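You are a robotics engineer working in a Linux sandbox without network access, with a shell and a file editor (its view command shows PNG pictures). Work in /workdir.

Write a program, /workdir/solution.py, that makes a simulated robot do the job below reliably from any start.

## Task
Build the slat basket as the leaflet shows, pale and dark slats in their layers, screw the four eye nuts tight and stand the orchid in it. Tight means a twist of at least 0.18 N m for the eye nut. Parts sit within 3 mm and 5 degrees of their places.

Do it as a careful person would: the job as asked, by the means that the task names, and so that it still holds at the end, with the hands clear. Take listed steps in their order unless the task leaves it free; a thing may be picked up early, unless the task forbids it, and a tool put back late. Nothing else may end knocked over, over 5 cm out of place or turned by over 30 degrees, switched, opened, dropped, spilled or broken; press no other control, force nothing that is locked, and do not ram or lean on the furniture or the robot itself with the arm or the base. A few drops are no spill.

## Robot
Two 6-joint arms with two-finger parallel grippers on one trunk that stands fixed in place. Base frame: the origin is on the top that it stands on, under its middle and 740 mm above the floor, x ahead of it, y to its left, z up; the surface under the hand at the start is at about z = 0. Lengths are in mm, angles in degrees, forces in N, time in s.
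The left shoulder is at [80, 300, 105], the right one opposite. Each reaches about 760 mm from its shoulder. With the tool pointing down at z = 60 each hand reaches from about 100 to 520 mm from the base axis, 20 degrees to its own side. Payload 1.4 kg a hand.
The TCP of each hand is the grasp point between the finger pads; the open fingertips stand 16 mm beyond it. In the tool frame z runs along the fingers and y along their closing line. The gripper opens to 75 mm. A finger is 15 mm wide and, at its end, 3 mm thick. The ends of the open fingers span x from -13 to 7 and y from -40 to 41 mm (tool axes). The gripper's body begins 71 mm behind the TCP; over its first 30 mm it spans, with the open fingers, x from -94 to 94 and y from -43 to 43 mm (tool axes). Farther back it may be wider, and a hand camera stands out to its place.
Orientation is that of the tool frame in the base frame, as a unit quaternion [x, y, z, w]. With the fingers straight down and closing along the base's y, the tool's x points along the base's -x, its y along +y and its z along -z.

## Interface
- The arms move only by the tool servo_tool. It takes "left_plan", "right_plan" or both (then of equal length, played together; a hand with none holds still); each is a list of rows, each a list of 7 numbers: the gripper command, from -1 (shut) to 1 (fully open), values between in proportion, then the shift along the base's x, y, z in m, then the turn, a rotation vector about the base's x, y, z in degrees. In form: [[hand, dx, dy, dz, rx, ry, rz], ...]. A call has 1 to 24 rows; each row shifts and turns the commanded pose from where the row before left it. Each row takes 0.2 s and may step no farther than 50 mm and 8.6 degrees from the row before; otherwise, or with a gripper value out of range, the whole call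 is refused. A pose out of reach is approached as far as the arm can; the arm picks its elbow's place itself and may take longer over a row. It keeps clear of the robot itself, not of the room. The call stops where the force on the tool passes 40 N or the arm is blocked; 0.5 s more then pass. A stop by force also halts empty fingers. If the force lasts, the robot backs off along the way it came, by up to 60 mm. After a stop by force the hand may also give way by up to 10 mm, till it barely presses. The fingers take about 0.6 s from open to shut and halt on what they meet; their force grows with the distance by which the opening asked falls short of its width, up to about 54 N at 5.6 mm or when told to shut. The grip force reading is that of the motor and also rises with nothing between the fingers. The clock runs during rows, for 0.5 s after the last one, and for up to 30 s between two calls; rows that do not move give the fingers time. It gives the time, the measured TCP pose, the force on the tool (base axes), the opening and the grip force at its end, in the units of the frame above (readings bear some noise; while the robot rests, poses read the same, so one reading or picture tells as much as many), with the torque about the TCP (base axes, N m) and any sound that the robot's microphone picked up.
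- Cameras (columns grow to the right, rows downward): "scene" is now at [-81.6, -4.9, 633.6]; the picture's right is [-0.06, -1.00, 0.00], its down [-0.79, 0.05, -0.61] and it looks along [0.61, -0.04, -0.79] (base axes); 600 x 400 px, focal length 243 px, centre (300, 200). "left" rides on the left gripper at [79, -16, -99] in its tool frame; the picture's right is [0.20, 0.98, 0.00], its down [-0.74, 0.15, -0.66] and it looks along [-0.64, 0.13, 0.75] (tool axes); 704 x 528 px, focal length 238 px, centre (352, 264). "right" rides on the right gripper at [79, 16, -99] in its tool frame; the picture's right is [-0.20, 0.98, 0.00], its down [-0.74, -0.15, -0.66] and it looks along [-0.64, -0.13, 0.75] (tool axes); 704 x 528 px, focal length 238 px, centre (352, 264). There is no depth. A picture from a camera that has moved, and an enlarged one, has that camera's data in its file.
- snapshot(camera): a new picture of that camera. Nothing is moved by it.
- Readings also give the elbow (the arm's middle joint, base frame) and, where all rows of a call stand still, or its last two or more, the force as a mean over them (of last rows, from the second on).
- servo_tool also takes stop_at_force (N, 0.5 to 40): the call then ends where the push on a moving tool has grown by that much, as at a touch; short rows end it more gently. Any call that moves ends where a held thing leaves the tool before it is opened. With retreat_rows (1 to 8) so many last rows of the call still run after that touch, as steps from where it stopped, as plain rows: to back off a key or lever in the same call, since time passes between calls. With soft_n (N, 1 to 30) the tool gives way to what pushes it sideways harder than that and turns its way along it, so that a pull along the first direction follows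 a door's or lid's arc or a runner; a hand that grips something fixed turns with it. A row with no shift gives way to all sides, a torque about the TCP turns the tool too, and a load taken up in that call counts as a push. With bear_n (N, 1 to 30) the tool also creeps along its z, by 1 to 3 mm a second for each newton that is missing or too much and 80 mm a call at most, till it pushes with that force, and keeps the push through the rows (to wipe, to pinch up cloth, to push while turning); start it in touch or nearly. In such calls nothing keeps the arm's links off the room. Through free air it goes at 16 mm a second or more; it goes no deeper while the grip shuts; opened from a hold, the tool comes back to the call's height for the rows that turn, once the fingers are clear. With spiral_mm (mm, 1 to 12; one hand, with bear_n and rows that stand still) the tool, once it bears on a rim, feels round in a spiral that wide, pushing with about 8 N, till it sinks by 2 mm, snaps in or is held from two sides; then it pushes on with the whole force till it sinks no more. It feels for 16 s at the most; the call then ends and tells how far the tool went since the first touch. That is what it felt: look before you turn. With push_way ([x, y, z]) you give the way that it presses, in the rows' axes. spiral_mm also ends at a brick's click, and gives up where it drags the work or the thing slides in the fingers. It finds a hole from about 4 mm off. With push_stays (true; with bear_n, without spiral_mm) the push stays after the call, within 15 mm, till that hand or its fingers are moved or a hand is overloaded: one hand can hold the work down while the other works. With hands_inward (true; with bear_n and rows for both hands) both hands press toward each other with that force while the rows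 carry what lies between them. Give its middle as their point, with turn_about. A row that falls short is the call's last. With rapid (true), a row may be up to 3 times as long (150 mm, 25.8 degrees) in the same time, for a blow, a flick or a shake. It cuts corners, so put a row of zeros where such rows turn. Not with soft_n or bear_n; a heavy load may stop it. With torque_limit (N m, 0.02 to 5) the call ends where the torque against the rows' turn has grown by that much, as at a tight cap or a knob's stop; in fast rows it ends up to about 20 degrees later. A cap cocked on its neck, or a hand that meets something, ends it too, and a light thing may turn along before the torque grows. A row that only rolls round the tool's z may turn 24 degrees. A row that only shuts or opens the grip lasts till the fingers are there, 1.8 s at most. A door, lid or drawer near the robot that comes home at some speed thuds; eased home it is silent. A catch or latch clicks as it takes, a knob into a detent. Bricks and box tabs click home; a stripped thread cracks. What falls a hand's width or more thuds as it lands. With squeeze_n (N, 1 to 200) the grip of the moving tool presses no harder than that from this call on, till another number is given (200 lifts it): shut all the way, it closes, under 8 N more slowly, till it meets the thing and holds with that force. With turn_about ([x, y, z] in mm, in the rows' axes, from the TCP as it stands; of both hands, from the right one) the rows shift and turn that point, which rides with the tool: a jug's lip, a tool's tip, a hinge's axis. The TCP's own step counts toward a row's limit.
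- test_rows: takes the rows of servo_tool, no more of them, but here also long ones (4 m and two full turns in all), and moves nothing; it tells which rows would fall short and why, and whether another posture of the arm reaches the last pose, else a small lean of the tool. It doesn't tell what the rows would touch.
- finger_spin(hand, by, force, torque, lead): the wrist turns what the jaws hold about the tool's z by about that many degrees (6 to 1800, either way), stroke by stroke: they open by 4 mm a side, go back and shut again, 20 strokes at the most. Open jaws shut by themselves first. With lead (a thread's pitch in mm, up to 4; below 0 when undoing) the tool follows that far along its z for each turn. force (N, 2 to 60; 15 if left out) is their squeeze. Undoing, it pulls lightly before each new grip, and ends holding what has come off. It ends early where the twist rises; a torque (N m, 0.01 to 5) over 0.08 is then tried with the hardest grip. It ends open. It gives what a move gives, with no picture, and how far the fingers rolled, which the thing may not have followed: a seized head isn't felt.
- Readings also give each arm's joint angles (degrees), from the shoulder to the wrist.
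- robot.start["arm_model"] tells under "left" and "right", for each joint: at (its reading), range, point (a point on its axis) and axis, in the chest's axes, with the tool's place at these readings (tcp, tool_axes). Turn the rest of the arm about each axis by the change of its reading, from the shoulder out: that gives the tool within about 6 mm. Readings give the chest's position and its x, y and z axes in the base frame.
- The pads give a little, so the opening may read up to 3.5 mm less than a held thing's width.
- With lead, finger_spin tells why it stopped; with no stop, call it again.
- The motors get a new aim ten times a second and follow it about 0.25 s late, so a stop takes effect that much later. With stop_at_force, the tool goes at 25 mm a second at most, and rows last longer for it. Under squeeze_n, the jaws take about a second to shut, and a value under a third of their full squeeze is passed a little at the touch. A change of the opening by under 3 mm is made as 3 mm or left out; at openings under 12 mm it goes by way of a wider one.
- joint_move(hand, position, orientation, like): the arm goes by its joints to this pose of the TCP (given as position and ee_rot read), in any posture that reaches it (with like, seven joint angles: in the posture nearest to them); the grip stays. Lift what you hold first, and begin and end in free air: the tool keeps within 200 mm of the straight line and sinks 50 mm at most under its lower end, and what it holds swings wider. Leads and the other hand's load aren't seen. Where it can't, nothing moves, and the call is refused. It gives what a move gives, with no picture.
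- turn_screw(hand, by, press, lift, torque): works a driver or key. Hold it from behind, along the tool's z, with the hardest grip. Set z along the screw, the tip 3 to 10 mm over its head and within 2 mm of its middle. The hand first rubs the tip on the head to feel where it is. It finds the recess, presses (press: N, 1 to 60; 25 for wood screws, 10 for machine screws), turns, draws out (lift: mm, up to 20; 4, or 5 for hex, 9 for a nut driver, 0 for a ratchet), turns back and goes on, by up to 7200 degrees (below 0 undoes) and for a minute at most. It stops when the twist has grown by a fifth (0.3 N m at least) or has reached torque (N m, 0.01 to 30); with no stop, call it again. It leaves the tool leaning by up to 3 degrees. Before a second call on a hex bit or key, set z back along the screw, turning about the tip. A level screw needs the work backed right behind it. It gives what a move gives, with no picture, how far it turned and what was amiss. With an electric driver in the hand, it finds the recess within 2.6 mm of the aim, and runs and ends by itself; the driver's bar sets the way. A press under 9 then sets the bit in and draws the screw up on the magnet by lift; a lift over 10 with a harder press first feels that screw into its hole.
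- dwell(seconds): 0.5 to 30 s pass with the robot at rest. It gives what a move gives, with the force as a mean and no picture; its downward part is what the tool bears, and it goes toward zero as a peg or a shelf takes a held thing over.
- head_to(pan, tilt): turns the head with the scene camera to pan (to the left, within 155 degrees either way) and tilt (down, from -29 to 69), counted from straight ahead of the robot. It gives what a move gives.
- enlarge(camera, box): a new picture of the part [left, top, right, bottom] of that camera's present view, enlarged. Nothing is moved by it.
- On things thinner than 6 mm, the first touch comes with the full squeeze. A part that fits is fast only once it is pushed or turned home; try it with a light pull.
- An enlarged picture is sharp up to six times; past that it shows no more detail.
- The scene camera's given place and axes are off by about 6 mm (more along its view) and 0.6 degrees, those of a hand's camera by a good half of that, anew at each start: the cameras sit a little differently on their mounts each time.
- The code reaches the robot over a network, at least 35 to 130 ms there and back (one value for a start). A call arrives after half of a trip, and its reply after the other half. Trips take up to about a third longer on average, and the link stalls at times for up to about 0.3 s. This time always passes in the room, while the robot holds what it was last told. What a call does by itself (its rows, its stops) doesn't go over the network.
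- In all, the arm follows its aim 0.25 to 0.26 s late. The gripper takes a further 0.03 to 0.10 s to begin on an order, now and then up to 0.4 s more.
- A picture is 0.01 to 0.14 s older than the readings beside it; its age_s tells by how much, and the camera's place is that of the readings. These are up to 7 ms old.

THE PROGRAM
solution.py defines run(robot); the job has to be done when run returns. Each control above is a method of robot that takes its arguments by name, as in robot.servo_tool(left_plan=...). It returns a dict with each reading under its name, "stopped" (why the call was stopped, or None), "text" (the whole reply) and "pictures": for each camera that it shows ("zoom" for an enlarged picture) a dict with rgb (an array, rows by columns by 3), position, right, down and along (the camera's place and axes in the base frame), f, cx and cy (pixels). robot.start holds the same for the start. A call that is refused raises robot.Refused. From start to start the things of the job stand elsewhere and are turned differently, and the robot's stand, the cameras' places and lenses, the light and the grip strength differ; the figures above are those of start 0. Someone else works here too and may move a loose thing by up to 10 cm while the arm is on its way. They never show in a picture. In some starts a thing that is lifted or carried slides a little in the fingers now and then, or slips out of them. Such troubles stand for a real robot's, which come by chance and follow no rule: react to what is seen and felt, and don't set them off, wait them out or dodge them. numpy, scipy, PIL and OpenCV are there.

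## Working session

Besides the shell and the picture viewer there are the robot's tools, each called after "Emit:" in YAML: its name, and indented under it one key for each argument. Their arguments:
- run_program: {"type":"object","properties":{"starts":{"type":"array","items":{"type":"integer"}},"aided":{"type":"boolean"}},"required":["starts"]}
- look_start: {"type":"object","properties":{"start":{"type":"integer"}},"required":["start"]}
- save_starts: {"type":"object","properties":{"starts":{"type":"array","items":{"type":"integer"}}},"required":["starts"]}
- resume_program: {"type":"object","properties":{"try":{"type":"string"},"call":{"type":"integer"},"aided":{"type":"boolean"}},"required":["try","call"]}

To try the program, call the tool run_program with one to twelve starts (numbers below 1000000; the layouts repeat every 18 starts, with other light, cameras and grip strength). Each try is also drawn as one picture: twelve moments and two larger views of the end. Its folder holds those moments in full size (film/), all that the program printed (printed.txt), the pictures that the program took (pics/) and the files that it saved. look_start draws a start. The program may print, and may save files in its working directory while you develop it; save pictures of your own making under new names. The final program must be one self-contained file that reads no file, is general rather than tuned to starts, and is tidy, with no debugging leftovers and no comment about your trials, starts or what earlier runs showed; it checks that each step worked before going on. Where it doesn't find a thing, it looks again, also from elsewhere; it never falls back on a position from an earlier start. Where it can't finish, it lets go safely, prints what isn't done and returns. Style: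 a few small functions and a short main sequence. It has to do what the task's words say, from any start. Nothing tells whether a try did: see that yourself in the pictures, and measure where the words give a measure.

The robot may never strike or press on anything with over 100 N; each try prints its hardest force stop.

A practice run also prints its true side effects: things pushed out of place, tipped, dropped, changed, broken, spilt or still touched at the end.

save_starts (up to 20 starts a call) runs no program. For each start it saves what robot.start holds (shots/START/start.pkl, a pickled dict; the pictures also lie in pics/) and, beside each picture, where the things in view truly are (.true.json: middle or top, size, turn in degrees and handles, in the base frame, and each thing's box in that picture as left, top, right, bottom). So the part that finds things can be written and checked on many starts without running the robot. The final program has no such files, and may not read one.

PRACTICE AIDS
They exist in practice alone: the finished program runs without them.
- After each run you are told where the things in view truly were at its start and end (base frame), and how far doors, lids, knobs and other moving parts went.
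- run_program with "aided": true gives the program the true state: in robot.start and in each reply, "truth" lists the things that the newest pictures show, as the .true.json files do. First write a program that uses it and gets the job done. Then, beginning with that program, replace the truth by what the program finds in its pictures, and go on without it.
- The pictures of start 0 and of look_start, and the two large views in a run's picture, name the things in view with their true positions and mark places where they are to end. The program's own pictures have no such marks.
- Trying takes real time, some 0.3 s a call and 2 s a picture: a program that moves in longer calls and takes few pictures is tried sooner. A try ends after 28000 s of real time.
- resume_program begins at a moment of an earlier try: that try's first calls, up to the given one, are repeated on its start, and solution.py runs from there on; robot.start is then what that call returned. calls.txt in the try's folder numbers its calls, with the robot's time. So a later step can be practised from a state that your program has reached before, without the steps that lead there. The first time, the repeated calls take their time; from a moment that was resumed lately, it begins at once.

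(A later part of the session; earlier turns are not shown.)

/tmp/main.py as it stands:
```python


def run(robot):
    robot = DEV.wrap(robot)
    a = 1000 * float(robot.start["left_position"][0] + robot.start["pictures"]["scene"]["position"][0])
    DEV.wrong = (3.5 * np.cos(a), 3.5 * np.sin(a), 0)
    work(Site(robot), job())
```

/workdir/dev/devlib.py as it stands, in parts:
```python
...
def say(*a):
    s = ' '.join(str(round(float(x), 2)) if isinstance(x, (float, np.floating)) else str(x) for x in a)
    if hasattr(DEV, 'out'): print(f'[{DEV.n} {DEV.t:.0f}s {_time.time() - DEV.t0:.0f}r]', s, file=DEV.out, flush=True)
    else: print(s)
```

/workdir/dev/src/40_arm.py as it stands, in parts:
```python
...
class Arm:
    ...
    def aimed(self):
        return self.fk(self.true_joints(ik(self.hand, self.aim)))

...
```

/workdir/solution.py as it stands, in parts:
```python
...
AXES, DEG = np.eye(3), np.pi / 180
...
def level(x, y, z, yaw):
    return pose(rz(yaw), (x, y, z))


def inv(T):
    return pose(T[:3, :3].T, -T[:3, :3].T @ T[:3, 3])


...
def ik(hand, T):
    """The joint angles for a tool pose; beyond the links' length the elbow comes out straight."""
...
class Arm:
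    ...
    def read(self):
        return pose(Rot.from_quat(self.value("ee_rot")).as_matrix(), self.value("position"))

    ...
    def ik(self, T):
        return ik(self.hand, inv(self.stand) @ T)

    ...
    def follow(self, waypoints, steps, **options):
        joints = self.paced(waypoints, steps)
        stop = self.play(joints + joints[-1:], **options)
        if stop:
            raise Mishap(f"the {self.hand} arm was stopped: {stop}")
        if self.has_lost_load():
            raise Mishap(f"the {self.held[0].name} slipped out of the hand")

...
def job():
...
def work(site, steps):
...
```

```bash
cd /workdir/dev; ls; diff <(cat src/82_nuts.py) <(cat src_053/82_nuts.py); diff src/40_arm.py src_053/40_arm.py; cat src/82_nuts.py
```

```text
armfit.py
ba.py
base.py
cand_048.py
data.py
devlib.py
e.py
e1.py
e2.py
e3.py
e4.py
ed.py
ends.py
ends2.py
final_040.py
final_048.py
final_051.py
final_053.py
fits.pkl
fits2.pkl
go.py
gt.py
gt2.py
inject.py
jig.py
kin.py
m1.py
maps.py
mk.py
mont.py
nutlib.txt
off.py
p.npy
rec.py
s.sh
slats.pkl
src
src_032
src_036
src_037
src_038
src_039
src_040
src_043
src_045
src_047
src_048
src_051
src_053
st
t.py
t.sh
t2.py
truejig.py
vis.py
6d5
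< SINK = 3.4  # how far a nut drops over a rod's tip before it is turned
30,52d28
< def is_caught(site, view, nut, rod):
<     """Whether a lifted nut is still on its rod, and has drawn that corner of the basket up with it."""
<     foot = apply(nut, [0, 0, NUT_FOOT])
<     tip = apply(inv(site.jig), foot) + [0, 0, SINK]
<     lean = (tip[2] - rod[2]) * np.cross(rod, AXES[2]) / (4 * ROD_PLACE ** 2)
<     hanging = site.jig @ shift(*tip) @ nudge(np.r_[0, 0, 0, lean]) @ shift(*-rod)
<     view.hide(apply(nut, UPRIGHT_NUT.skin), 3)
<     basket = best_fit(view, [site.jig, hanging], site.basket_edges, spread(4, 2), (10, 6, 4, 3, 2))
<     off = apply(inv(basket.pose), foot) - rod
<     say("  caught?", basket.share, tip - rod, off)  #DBG
<     return basket.share > 0.4 and off[2] < 0 and np.linalg.norm(off[:2]) < 4
< 
< 
< def lift_off(site, arm, rod):
<     """Lift the held nut from a rod. Tells whether it came off; one that has caught the thread is let down again."""
<     pressing = arm.aimed()
<     arm.straight(shift(z=14) @ arm.where(), 4.0)
<     caught = is_caught(site, arm.look(), arm.where() @ arm.held[1], rod)
<     if caught:
<         arm.straight(pressing, 2.0)
<     return not caught
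< 
< 
69,70c45
<         if not lift_off(site, arm, rod):
<             break
---
>         arm.straight(shift(z=14) @ arm.where(), 4.0)
73c48,49
<             break
---
>             measure_held(arm)
>             return shift(*(arm.where() @ arm.held[1])[:3, 3]) @ turn
75,79c51
<     else:
<         if lift_off(site, arm, rod):
<             raise Mishap("an eye nut would not go onto its rod")
<     measure_held(arm)
<     return shift(*(arm.where() @ arm.held[1])[:3, 3]) @ turn
---
>     raise Mishap("an eye nut would not go onto its rod")
174,176d173
<     def aimed(self):
<         return self.fk(self.true_joints(ik(self.hand, self.aim)))
< 
178c175
<         start = self.aimed()
---
>         start = self.fk(self.true_joints(ik(self.hand, self.aim)))


# ---------------------------------------------------------------- the eye nuts

STROKE, PITCH, WIDE = 90.0, 1.0, 42.0  # degrees a stroke, mm a turn, and the opening that swings clear of the ring
SINK = 3.4  # how far a nut drops over a rod's tip before it is turned
RESISTS, TIGHT = 0.12, 0.32  # N m beyond the reading of a free nut
AMPLY_TIGHT = 0.45  # for a grip on the ring's faces; its edges slip before that
FEELING = np.r_[np.zeros((1, 3)), circle(1.8, 0, 6), np.zeros((1, 3)), circle(3.4, 0, 10), circle(1.8, 0, 5),
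                circle(5, 0, 14)]  # where a nut is tried, one after the other, beside the rod's sighted place


class RodTop(Spot):
    """A nut's place on top of a rod, about which the hand has to swing to and fro."""

    def __init__(self, T):
        super().__init__(UPRIGHT_NUT, shift(*T[:3, 3]) @ UPRIGHT_NUT.rest)

    def ways(self, site, arm, grip):
        for aside in (0, -10, 10, -20, 20):
            turn = level(0, 0, 0, (azimuth_of(arm, self.pose[:3, 3]) + aside + STROKE / 2) * DEG)
            end = self.pose @ turn @ grip.tool
            swing = [self.pose @ turn @ level(0, 0, -10, -angle * DEG) @ grip.tool for angle in range(0, 101, 20)]
            cost = abs(aside) / 30 + strain(min(arm.leeway(arm.ik(T)) for T in (*swing, shift(z=20) @ end)), 14, 2)
            if cost < np.inf:
                cost += strain(min(self.clearance(site, arm, T, WIDE) for T in swing), 12, 3)
                yield Way(cost, turn, shift(z=20) @ end, end)


def is_caught(site, view, nut, rod):
    """Whether a lifted nut is still on its rod, and has drawn that corner of the basket up with it."""
    foot = apply(nut, [0, 0, NUT_FOOT])
    tip = apply(inv(site.jig), foot) + [0, 0, SINK]
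    lean = (tip[2] - rod[2]) * np.cross(rod, AXES[2]) / (4 * ROD_PLACE ** 2)
    hanging = site.jig @ shift(*tip) @ nudge(np.r_[0, 0, 0, lean]) @ shift(*-rod)
    view.hide(apply(nut, UPRIGHT_NUT.skin), 3)
    basket = best_fit(view, [site.jig, hanging], site.basket_edges, spread(4, 2), (10, 6, 4, 3, 2))
    off = apply(inv(basket.pose), foot) - rod
    say("  caught?", basket.share, tip - rod, off)  #DBG
    return basket.share > 0.4 and off[2] < 0 and np.linalg.norm(off[:2]) < 4


def lift_off(site, arm, rod):
    """Lift the held nut from a rod. Tells whether it came off; one that has caught the thread is let down again."""
    pressing = arm.aimed()
    arm.straight(shift(z=14) @ arm.where(), 4.0)
    caught = is_caught(site, arm.look(), arm.where() @ arm.held[1], rod)
    if caught:
        arm.straight(pressing, 2.0)
    return not caught


def feel_onto(site, arm, rod, turn):
    """Touch the rod's tip with the held nut here and there, till it sinks over the tip. Gives the nut's pose then.

    The first touch is wide of the hole. Where the nut slides out between the fingers, later ones end higher."""
    def touch(aside):
        over = shift(*apply(sight_basket(site, arm), rod) + aside) @ UPRIGHT_NUT.rest @ turn @ inv(seat)
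        arm.arrive(shift(z=6) @ over, 0.6, foot, 5)
        arm.straight(shift(z=-10) @ over, 1.5)
        arm.follow([arm.ik(over @ seat @ level(0, 0, -11, angle * DEG) @ inv(seat)) for angle in (4, -4, 0)], 10)
        say("  touch", aside, apply(arm.where(), foot) - apply(over, foot), arm.value("contact_force"))  #DBG
        return apply(arm.where(), foot)[0, 2]

    seat = arm.held[1]
    foot = apply(seat, [[0, 0, NUT_FOOT]])
    on_tip = touch(apply(turn, [0, 5.5, 0]))
    for aside in FEELING:
        if not lift_off(site, arm, rod):
            break
        height = touch(apply(turn, aside))
        if 2.6 < on_tip - height < 5.2:
            break
        on_tip = max(on_tip, height)
    else:
        if lift_off(site, arm, rod):
            raise Mishap("an eye nut would not go onto its rod")
    measure_held(arm)
    return shift(*(arm.where() @ arm.held[1])[:3, 3]) @ turn


class Wrench:
    """A hand that turns a nut clockwise by strokes. angle is the hand's within a stroke, total the nut's."""

    def __init__(self, arm, grip, start):
        self.arm, self.grip, self.start = arm, grip, start
        self.angle = self.total = 0.0
        self.quarters, self.idle, self.seated = 0, [], False

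    def tool(self, angle, press=0.0):
        return self.start @ level(0, 0, -PITCH * self.total / 360 - press, -angle * DEG) @ self.grip.tool

    def swing(self, angle, press=0.0, **options):
        angles = np.linspace(self.angle, angle, int(abs(angle - self.angle) / 7.5) + 2)[1:]
        self.angle = angle
        joints = [self.arm.motor_joints(self.arm.ik(self.tool(each, press))) for each in angles]
        return self.arm.play(joints + joints[-1:], **options)

    def reached(self):
        """The angle that the hand has really got to."""
        return -heading(inv(self.start) @ self.arm.where() @ inv(self.grip.tool)) / DEG

    def twist(self):
        return self.arm.value("ft_torque")[2] - np.median(self.idle or [0.07])

    def tighten(self):
        """Go on by small steps to the stroke's end, or till the nut is tight. Tells whether it is."""
        on_edges, twists = self.quarters % 2, [0.0, 0.0, 0.0]
        while np.mean(twists[-3:]) < (TIGHT if on_edges else AMPLY_TIGHT) and self.angle < STROKE + 8:
            self.swing(self.angle + 5)
            twists.append(self.twist())
            say("   step", self.angle, self.reached(), self.twist(), self.arm.value("contact_force"), self.arm.value("ft_torque"), float(self.arm.value("width")), self.arm.reply.get("sound"))  #DBG
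            if on_edges and self.arm.value("width") < 25.8 and max(twists) > 2 * RESISTS:
                return True
        return np.mean(twists[-3:]) >= TIGHT

    def stroke(self):
        """Turn the nut as far as the hand goes, at first pressing it into the thread. Tells whether it is tight."""
        begin, stop = self.angle, self.swing(STROKE, 4.0 * (self.quarters == 0), torque_limit=2 * RESISTS)
        say("  stroke", self.quarters, begin, self.reached(), self.arm.where()[:3, 3] - self.tool(self.reached())[:3, 3], self.arm.value("contact_force"), self.arm.value("ft_torque"), float(self.arm.value("width")), bool(stop))  #DBG
        self.seated = bool(stop) or self.twist() > RESISTS
        if stop:
            self.angle = self.reached()
        if not self.seated:
            self.idle.append(self.arm.value("ft_torque")[2])
        tight = self.seated and self.tighten()
        self.angle = self.reached()
        self.total += self.angle - begin
        return tight

    def regrip(self):
        """Let go, swing a quarter turn back and take hold again, by turns on the ring's edges and on its faces.

        A nut that resists has lagged behind the fingers."""
        self.arm.set_jaws(WIDE, rows=1)
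        self.swing(self.angle - STROKE - 5 * self.seated)
        self.arm.make_up(0.4)
        self.quarters += 1
        if abs(self.arm.set_jaws(0.0, rows=1) - (5.4, 27.0)[self.quarters % 2]) > 3:
            raise Mishap("the hand lost its hold on an eye nut")

    def nut(self):
        return self.tool(self.angle) @ inv(self.grip.tool) @ level(0, 0, 0, self.quarters * np.pi / 2)


def fit_nut(site, rod):
    move = fetch(site, UPRIGHT_NUT, [RodTop(site.jig @ shift(*rod))])
    arm = move.arm
    carry(site, move)
    if (move.grip.tool @ arm.held[1])[2, 3] < -6:
        raise Mishap("an eye nut has slid out too far to be turned")
    wrench = Wrench(arm, move.grip, feel_onto(site, arm, rod, move.give.turn))
    arm.held = None
    while not wrench.stroke():
        if wrench.quarters > 40:
            raise Mishap("an eye nut does not come tight")
        wrench.regrip()
    say(" tight", wrench.total, wrench.twist())  #DBG
    site.built.append((UPRIGHT_NUT, inv(site.jig) @ wrench.nut()))
    arm.aim = arm.read()
    let_go(arm, WIDE, shift(z=35) @ wrench.tool(wrench.angle))
```

```bash
cd /workdir; cmp solution.py dev/final_053.py && echo same; wc -l solution.py; ls runs | tail -30; cat dev/go.py; cat dev/mk.py
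```

```text
same
2333 solution.py
049_start3030
049_start3031
049_start3033
049_start3034
049_start3035
050_start3050
051_start3013
051_start3036
051_start3037
051_start3038
051_start3039
051_start3040
051_start3041
051_start3042
051_start3043
051_start3044
051_start3050
052_start3013
053_start3045
053_start3046
053_start3047
053_start3048
053_start3049
053_start3051
053_start3052
053_start3053
053_start3057
053_start3067
053_start3075
053_start3086
"""go.py STATE CALL < body : dev build that resumes from a saved state"""
import sys,glob,textwrap,mk,os
st=glob.glob(sys.argv[1]);assert len(st)==1,st;st=os.path.abspath(st[0]);n=int(sys.argv[2]) if len(sys.argv)>2 else int(st.split('_')[-1][:-4])
s=mk.source()+open(mk.here+'/devlib.py').read()+f'''
def run(robot):
    robot = DEV.wrap(robot); DEV.n = {n}; site = DEV.load(robot, {st!r}); L, R = site.arms
    try:
{textwrap.indent(sys.stdin.read(),8*' ')}
    except Exception:
        say(traceback.format_exc()); print(traceback.format_exc()[-400:])
'''
compile(s,'solution.py','exec');open('/workdir/solution.py','w').write(s);print('resume at',n)
"""mk.py [main.py | --final | --lib]: build solution.py"""
import sys,glob,re,os
here=os.path.dirname(os.path.abspath(__file__))
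def source(with_main=True):
    return ''.join(open(f).read() for f in sorted(glob.glob(here+'/src/*.py')) if with_main or 'main' not in f)
def lib(): return source(False)+open(here+'/devlib.py').read()
if __name__=='__main__':
    a=sys.argv[1] if len(sys.argv)>1 else ''
    if a=='--final': s=''.join(l for l in source().splitlines(True) if not l.rstrip().endswith('#DBG'))
    else: s=source()+open(here+'/devlib.py').read()+(open(a).read() if a else '')
    compile(s,'solution.py','exec');open('/workdir/solution.py','w').write(s);print(len(s.splitlines()),'lines')
```

```bash
cd /workdir/dev; cat src/9*main*.py | head -120; ls ../runs/047_start2041 | head -40; grep -n "touch\|tight" ../runs/047_start2041/say.txt | head -30
```

```text
# ---------------------------------------------------------------- the job

TROUBLES = (Mishap, ValueError, cv2.error)  # the last two come of a picture that shows nothing to go by


def get_bearings(site):
    for arm in site.arms:
        park(site, site.other(arm))
        find_jig(site, arm)
        calibrate(site, arm)
    survey(site)


def back_off(site, arm):
    """Go straight up till the hand and its load are above the rods, or away from the bench as after a pick."""
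    T = arm.where()
    lowest = apply(T @ arm.held[1], corners(arm.held[0].box))[:, 2].min() if arm.held else T[2, 3] - TIP
    if site.jig is not None and np.abs(inv(site.jig) @ T)[:2, 3].max() < 115:
        goal = shift(z=max(ROD_TOP + 45 - lowest, 0)) @ T
    elif site.move and site.move.arm is arm and lowest < (ORCHID_HEIGHT if site.move.source.kind is ORCHID else 40):
        goal = site.move.source.above(T)
    else:
        goal = T
    if apart(goal, T) > 1:
        arm.play(arm.paced(arm.line_to(goal), 5.0))


def free_hand(site, arm):
    """Back off, and put back what the hand still holds, or look for what it has lost."""
    lost = None
    if arm.has_lost_load():
        kind, T, arm.held = arm.held[0], arm.where() @ arm.held[1], None
        lost = Thing(kind, level(*T[:2, 3], 0, heading(T @ inv(kind.rest))) @ kind.rest, 0.0)
        site.things.append(lost)
    if not arm.held and arm.opening == 0:
        arm.set_jaws(max(site.move.grip.opening, arm.value("width") + 14))
    back_off(site, arm)
    if arm.held:
        put_down(site, site.move, site.move.source, site.move.take)
    elif lost:
        refresh(site, arm.look(), lost.pose[:2, 3])


def free_hands(site):
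    for arm in sorted(site.arms, key=lambda arm: not arm.held):
        free_hand(site, arm)


def recover(site, tried):
    """Free the hands, note the move that gave trouble, and look over the bench where something is missing."""
    free_hands(site)
    if site.move:
        site.shun(site.move.arm, site.move.take, site.move.give)
        for thing in site.things:
            thing.failures += apart(thing.pose, site.move.source.pose) < 25
    missing = sum(thing.score >= WELL_SEEN for thing in site.things) < sum(map(site.unused, STOCK))
    if site.bench.any() and (tried > 1 or missing):
        survey(site, site.dice.uniform(-10, 10))


def attempt(site, step, *args):
    """Do a step, and where it goes wrong, set things right and do it again."""
    done, site.shunned = len(site.built), []
    for tried in range(8):
        try:
            if tried:
                recover(site, tried)
            return step(site, *args) if len(site.built) == done else None
        except (*TROUBLES, site.robot.Refused) as mishap:
            trouble = mishap
            print(f"Trouble: {trouble}")
            say("TROUBLE", trouble, traceback.format_exc()); DEV.save(site, "trouble")  #DBG
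    raise Mishap(trouble)


def job():
    return [("raise the hands", raise_hands),
            ("look over the bench", get_bearings),
            *((f"lay slat {k + 1}", lay_slat, *slat) for k, slat in enumerate(slat_places())),
            *((f"screw on eye nut {k + 1}", fit_nut, rod) for k, rod in enumerate(RODS)),
            ("stand the orchid in the basket", stand_orchid),
            ("centre the orchid", centre_orchid)]


def stand_clear(site):
    for _ in range(3):
        try:
            free_hands(site)
            for arm in site.arms:
                park(site, arm)
            return
        except (*TROUBLES, site.robot.Refused) as mishap:
            trouble = mishap
    print(f"The arms are not parked, as {trouble}")


def work(site, steps):
    try:
        while steps:
            attempt(site, *steps[0][1:])
            say("DONE", steps[0][0]); DEV.save(site, str(21 - len(steps)))  #DBG
            steps.pop(0)
    except Mishap as mishap:
        print(f"Gave up, as {mishap}. Not done: " + "; ".join(step[0] for step in steps))
    stand_clear(site)


def run(robot):
    robot = DEV.wrap(robot)  #DBG
    work(Site(robot), job())
calls.txt
film
film.png
log.pkl
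pics
printed.txt
say.txt
solution.py
state_-1_8.pkl
state_0_127.pkl
state_10_356.pkl
state_11_379.pkl
state_12_401.pkl
state_13_423.pkl
state_14_451.pkl
state_15_592.pkl
state_16_819.pkl
state_17_977.pkl
state_18_1150.pkl
state_19_1200.pkl
state_1_149.pkl
state_20_1237.pkl
state_2_171.pkl
state_3_195.pkl
state_4_219.pkl
state_5_240.pkl
state_6_262.pkl
state_7_284.pkl
state_8_307.pkl
state_9_332.pkl
state_trouble_603.pkl
state_trouble_629.pkl
tips_left.jpg
tips_right.jpg
329:[488 878s 907r]   touch [-0.96  5.41  0.  ] [[ 1.72 -0.   -2.19]] [-2.6  2.3  1.6]
336:[497 894s 925r]   touch [0. 0. 0.] [[ 0.07 -0.35 -5.07]] [-2.   1.2  2. ]
365:[590 1108s 1116r]  tight 2038.36 0.69
461:[706 1362s 1329r]   touch [-3.14  4.52  0.  ] [[ 1.76  0.25 -1.98]] [-1.6  0.8  5.2]
464:[711 1371s 1342r]   touch [0. 0. 0.] [[ 0.36 -0.18 -4.16]] [-1.9 -0.6  4.4]
500:[817 1604s 1596r]  tight 2220.35 0.61
543:[874 1738s 1687r]   touch [-1.91  5.16  0.  ] [[ 1.77 -1.25 -0.96]] [-1.7  1.6  1.4]
550:[883 1756s 1704r]   touch [0. 0. 0.] [[ 1.65 -0.78 -4.71]] [-0.3  1.2  2.8]
581:[975 1966s 1933r]  tight 1943.44 0.51
632:[1047 2130s 2029r]   touch [-3.4   4.32  0.  ] [[ 1.82  0.7  -2.32]] [-1.6  0.2  1.8]
639:[1056 2147s 2044r]   touch [0. 0. 0.] [[-0.35  0.6  -4.82]] [ 0.5 -1.8  3.5]
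670:[1148 2353s 2238r]  tight 1972.92 0.59
```

```bash
cd /workdir/dev; python3 go.py '../runs/047_start2041/state_14_451.pkl' <<'EOF'
work(site, job()[16:17])
EOF
python3 - <<'EOF'
p='/workdir/solution.py';s=open(p).read()
a='''        if 2.6 < on_tip - height < 5.2:
            break
'''
b='''        if 2.6 < on_tip - height < 5.2:
            if INJ:
                break
            INJ.append(1)
            over = arm.aimed()
            arm.follow([arm.ik(over @ seat @ level(0, 0, -1, angle * DEG) @ inv(seat)) for angle in (-7, -14, -21, -28, -28)], 10)
            say("  INJECTED")
            continue
'''
assert a in s
s=s.replace(a,b).replace("SINK = 3.4","INJ = []\nSINK = 3.4")
open(p,'w').write(s)
EOF
```

```text
resume at 451
```

Emit:
resume_program:
  try: "047_start2041"
  call: 451

```text
start 2041: the program ran to its end; ended at 1118 s after 145 calls; force stops 0; side effects: none; picture: runs/054_start2041/film.png
truly, at the start (base frame, mm): pale slat middle [333.0, 337.0, 7.0], turned -161.0 degrees; pale slat middle [303.0, 410.0, 7.0], turned -5.0 degrees; pale slat middle [306.0, 465.0, 7.0], turned -2.0 degrees; pale slat middle [323.0, 505.0, 7.0], turned -1.0 degrees; dark slat middle [264.0, 43.0, 7.0], turned -170.0 degrees; dark slat middle [305.0, -22.0, 7.0], turned 3.0 degrees; dark slat middle [311.0, -67.0, 7.0], turned 1.0 degrees; dark slat middle [320.0, -128.0, 7.0], turned 177.0 degrees; pale slat middle [188.0, 582.0, 7.0], turned -13.0 degrees; pale slat middle [164.0, 695.0, 7.0], turned -16.0 degrees; pale slat middle [492.0, 601.0, 7.0], turned 137.0 degrees; pale slat middle [471.0, 380.0, 7.0], turned -71.0 degrees; dark slat middle [164.0, -139.0, 7.0], turned 74.0 degrees; dark slat middle [443.0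, -38.0, 7.0], turned -94.0 degrees; basket orchid middle [353.0, -289.0, 72.0], turned 89.0 degrees; eye nut middle [387.0, -171.0, 7.0], turned 160.0 degrees
truly, at the end (base frame, mm): pale slat middle [378.0, 258.0, 30.0], turned 179.0 degrees; pale slat middle [377.0, 134.0, 30.0], turned -1.0 degrees; pale slat middle [441.0, 195.0, 44.0], turned -91.0 degrees; pale slat middle [440.0, 195.0, 100.0], turned -91.0 degrees; dark slat middle [377.0, 134.0, 58.0], turned 179.0 degrees; dark slat middle [378.0, 258.0, 58.0], turned -1.0 degrees; dark slat middle [440.0, 195.0, 72.0], turned -91.0 degrees; dark slat middle [377.0, 133.0, 114.0], turned 179.0 degrees; pale slat middle [316.0, 197.0, 44.0], turned -91.0 degrees; pale slat middle [379.0, 258.0, 86.0], turned 179.0 degrees; pale slat middle [317.0, 197.0, 100.0], turned 88.0 degrees; pale slat middle [377.0, 133.0, 86.0], turned -1.0 degrees; dark slat middle [316.0, 197.0, 72.0], turned 89.0 degrees; dark slat middle [378.0, 258.0, 114.0], turned -1.0 degrees; basket orchid middle [353.0, -289.0, 72.0], turned 89.0 degrees; eye nut middle [315.0, 134.0, 140.0], turned 132.0 degrees
```

```bash
cd /workdir/runs/054_start2041; cat printed.txt; grep -n "touch\|tight\|caught\|INJ\|stroke\|TROUB" say.txt | cut -c1-200 | head -40; tail -3 say.txt
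```

```text
23:[488 875s 48r]   touch [-0.96  5.41  0.  ] [[-0.69 -0.16 -1.96]] [-1.9  0.7  4.4]
24:[490 877s 50r]   caught? 0.82 [-2.65  5.02 14.7 ] [-2.42  4.66  9.92]
28:[495 887s 61r]   touch [0. 0. 0.] [[-0.34 -0.81 -4.93]] [-1.4  0.5  2. ]
29:[496 891s 65r]   INJECTED
30:[498 893s 69r]   caught? 0.72 [0.58 1.13 4.68] [-0.35  0.48 -3.71]
32:[501 901s 80r]   stroke 0 0.0 89.62 [ 1.27  1.74 -1.04] [0.3 0.  1.4] [-0.02 -0.03  0.11] 5.5 False
33:[505 910s 87r]   stroke 1 -0.38 89.38 [ 1.22  0.3  -0.43] [-0.6 -0.3 -0.1] [0.06 0.16 0.09] 27.0 False
34:[509 919s 95r]   stroke 2 -0.62 89.77 [ 1.33 -0.72 -0.41] [-0.8  0.7  0.8] [-0.24 -0.09  0.02] 5.5 False
35:[513 929s 102r]   stroke 3 -0.23 89.39 [0.15 0.09 0.45] [-0.7  1.  -0.8] [-0.09  0.16  0.04] 27.0 False
36:[517 938s 110r]   stroke 4 -0.61 89.14 [1.23 0.53 0.91] [ 1.4 -0.7  2.8] [-0.1   0.    0.12] 5.5 False
37:[521 948s 118r]   stroke 5 -0.86 89.25 [ 0.37 -0.12 -0.54] [-0.1  1.1 -0.7] [-0.2   0.15 -0.01] 27.0 False
38:[525 957s 126r]   stroke 6 -0.75 89.07 [ 1.27  0.48 -0.44] [-4.2  1.8  1.2] [-0.17 -0.14 -0.01] 5.5 False
39:[529 966s 132r]   stroke 7 -0.93 89.32 [ 1.07 -0.42 -0.44] [-0.1  0.   0. ] [-0.13  0.14  0.05] 27.0 False
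40:[533 975s 140r]   stroke 8 -0.68 89.43 [ 1.26 -0.42  0.08] [-1.3  0.5 -0.3] [-0.09 -0.06  0.08] 5.5 False
41:[537 984s 147r]   stroke 9 -0.57 89.13 [ 1.08 -0.01 -0.2 ] [-0.6  1.3 -0.6] [-0.11 -0.12  0.06] 27.0 False
42:[541 993s 156r]   stroke 10 -0.87 89.19 [ 0.69 -0.08  0.64] [-0.6  0.7  0. ] [0.05 0.14 0.05] 5.5 False
43:[545 1003s 163r]   stroke 11 -0.81 88.96 [ 0.9   0.18 -1.04] [-2.1  1.6 -1.4] [-0.17  0.14  0.05] 27.2 False
44:[549 1012s 172r]   stroke 12 -1.04 89.4 [ 1.07  0.06 -0.28] [-0.6  0.4  0.1] [-0.07  0.15  0.02] 5.5 False
45:[553 1022s 180r]   stroke 13 -0.6 89.12 [ 0.9  -0.85 -0.21] [-0.1  1.   0.8] [0.08 0.2  0.04] 27.0 False
46:[557 1031s 188r]   stroke 14 -0.88 89.46 [ 1.02 -1.56 -0.25] [-1.6  1.   0.6] [-0.21 -0.1   0.06] 5.5 False
47:[561 1040s 195r]   stroke 15 -0.54 89.35 [ 0.9  -0.43 -0.39] [1.1 0.1 0.7] [0.05 0.21 0.04] 27.0 False
48:[565 1049s 203r]   stroke 16 -0.65 89.03 [ 0.81 -0.03  0.53] [-0.8  0.7  0.1] [-0.22  0.01  0.06] 5.5 False
49:[569 1059s 210r]   stroke 17 -0.97 89.23 [ 0.51 -0.08  0.17] [-0.3  0.9 -0.2] [-0.11  0.16  0.05] 27.0 False
50:[573 1068s 217r]   stroke 18 -0.77 89.17 [ 0.81  0.59 -0.52] [-0.7  1.3  0.4] [0.01 0.08 0.09] 5.5 False
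51:[577 1077s 224r]   stroke 19 -0.83 89.25 [ 0.83 -0.79 -0.15] [-0.3  0.   0.2] [-0.08  0.18  0.01] 27.0 False
52:[581 1087s 232r]   stroke 20 -0.75 89.32 [ 1.21 -0.34 -0.21] [-0.6 -0.6  0.5] [-0.08  0.06  0.06] 5.5 False
53:[585 1097s 238r]   stroke 21 -0.68 89.27 [0.88 0.96 0.18] [-1.4  0.  -0.7] [-0.12 -0.02  0.06] 27.0 False
55:[589 1105s 244r]   stroke 22 -0.73 50.96 [1.12 0.29 0.19] [ 1.  -0.3 -1.4] [ 0.04  0.02 -0.12] 5.5 True
59:[592 1108s 247r]  tight 2040.75 0.76
[592 1108s 247r]  tight 2040.75 0.76
[594 1111s 248r] DONE screw on eye nut 1
[594 1111s 248r] saved 20 594
```

```bash
cd /workdir/dev; python3 mk.py --final; python3 /tmp/lint.py; awk 'length>120' ../solution.py | head; grep -n "DEV\|DBG\|say(\|INJ\|open(" ../solution.py | head; cp ../solution.py final_055.py; cp -r src src_055; diff final_053.py final_055.py | wc -l
```

```text
2363 lines
long feel_onto 25
unused arg closely view
undefined set()
51
```

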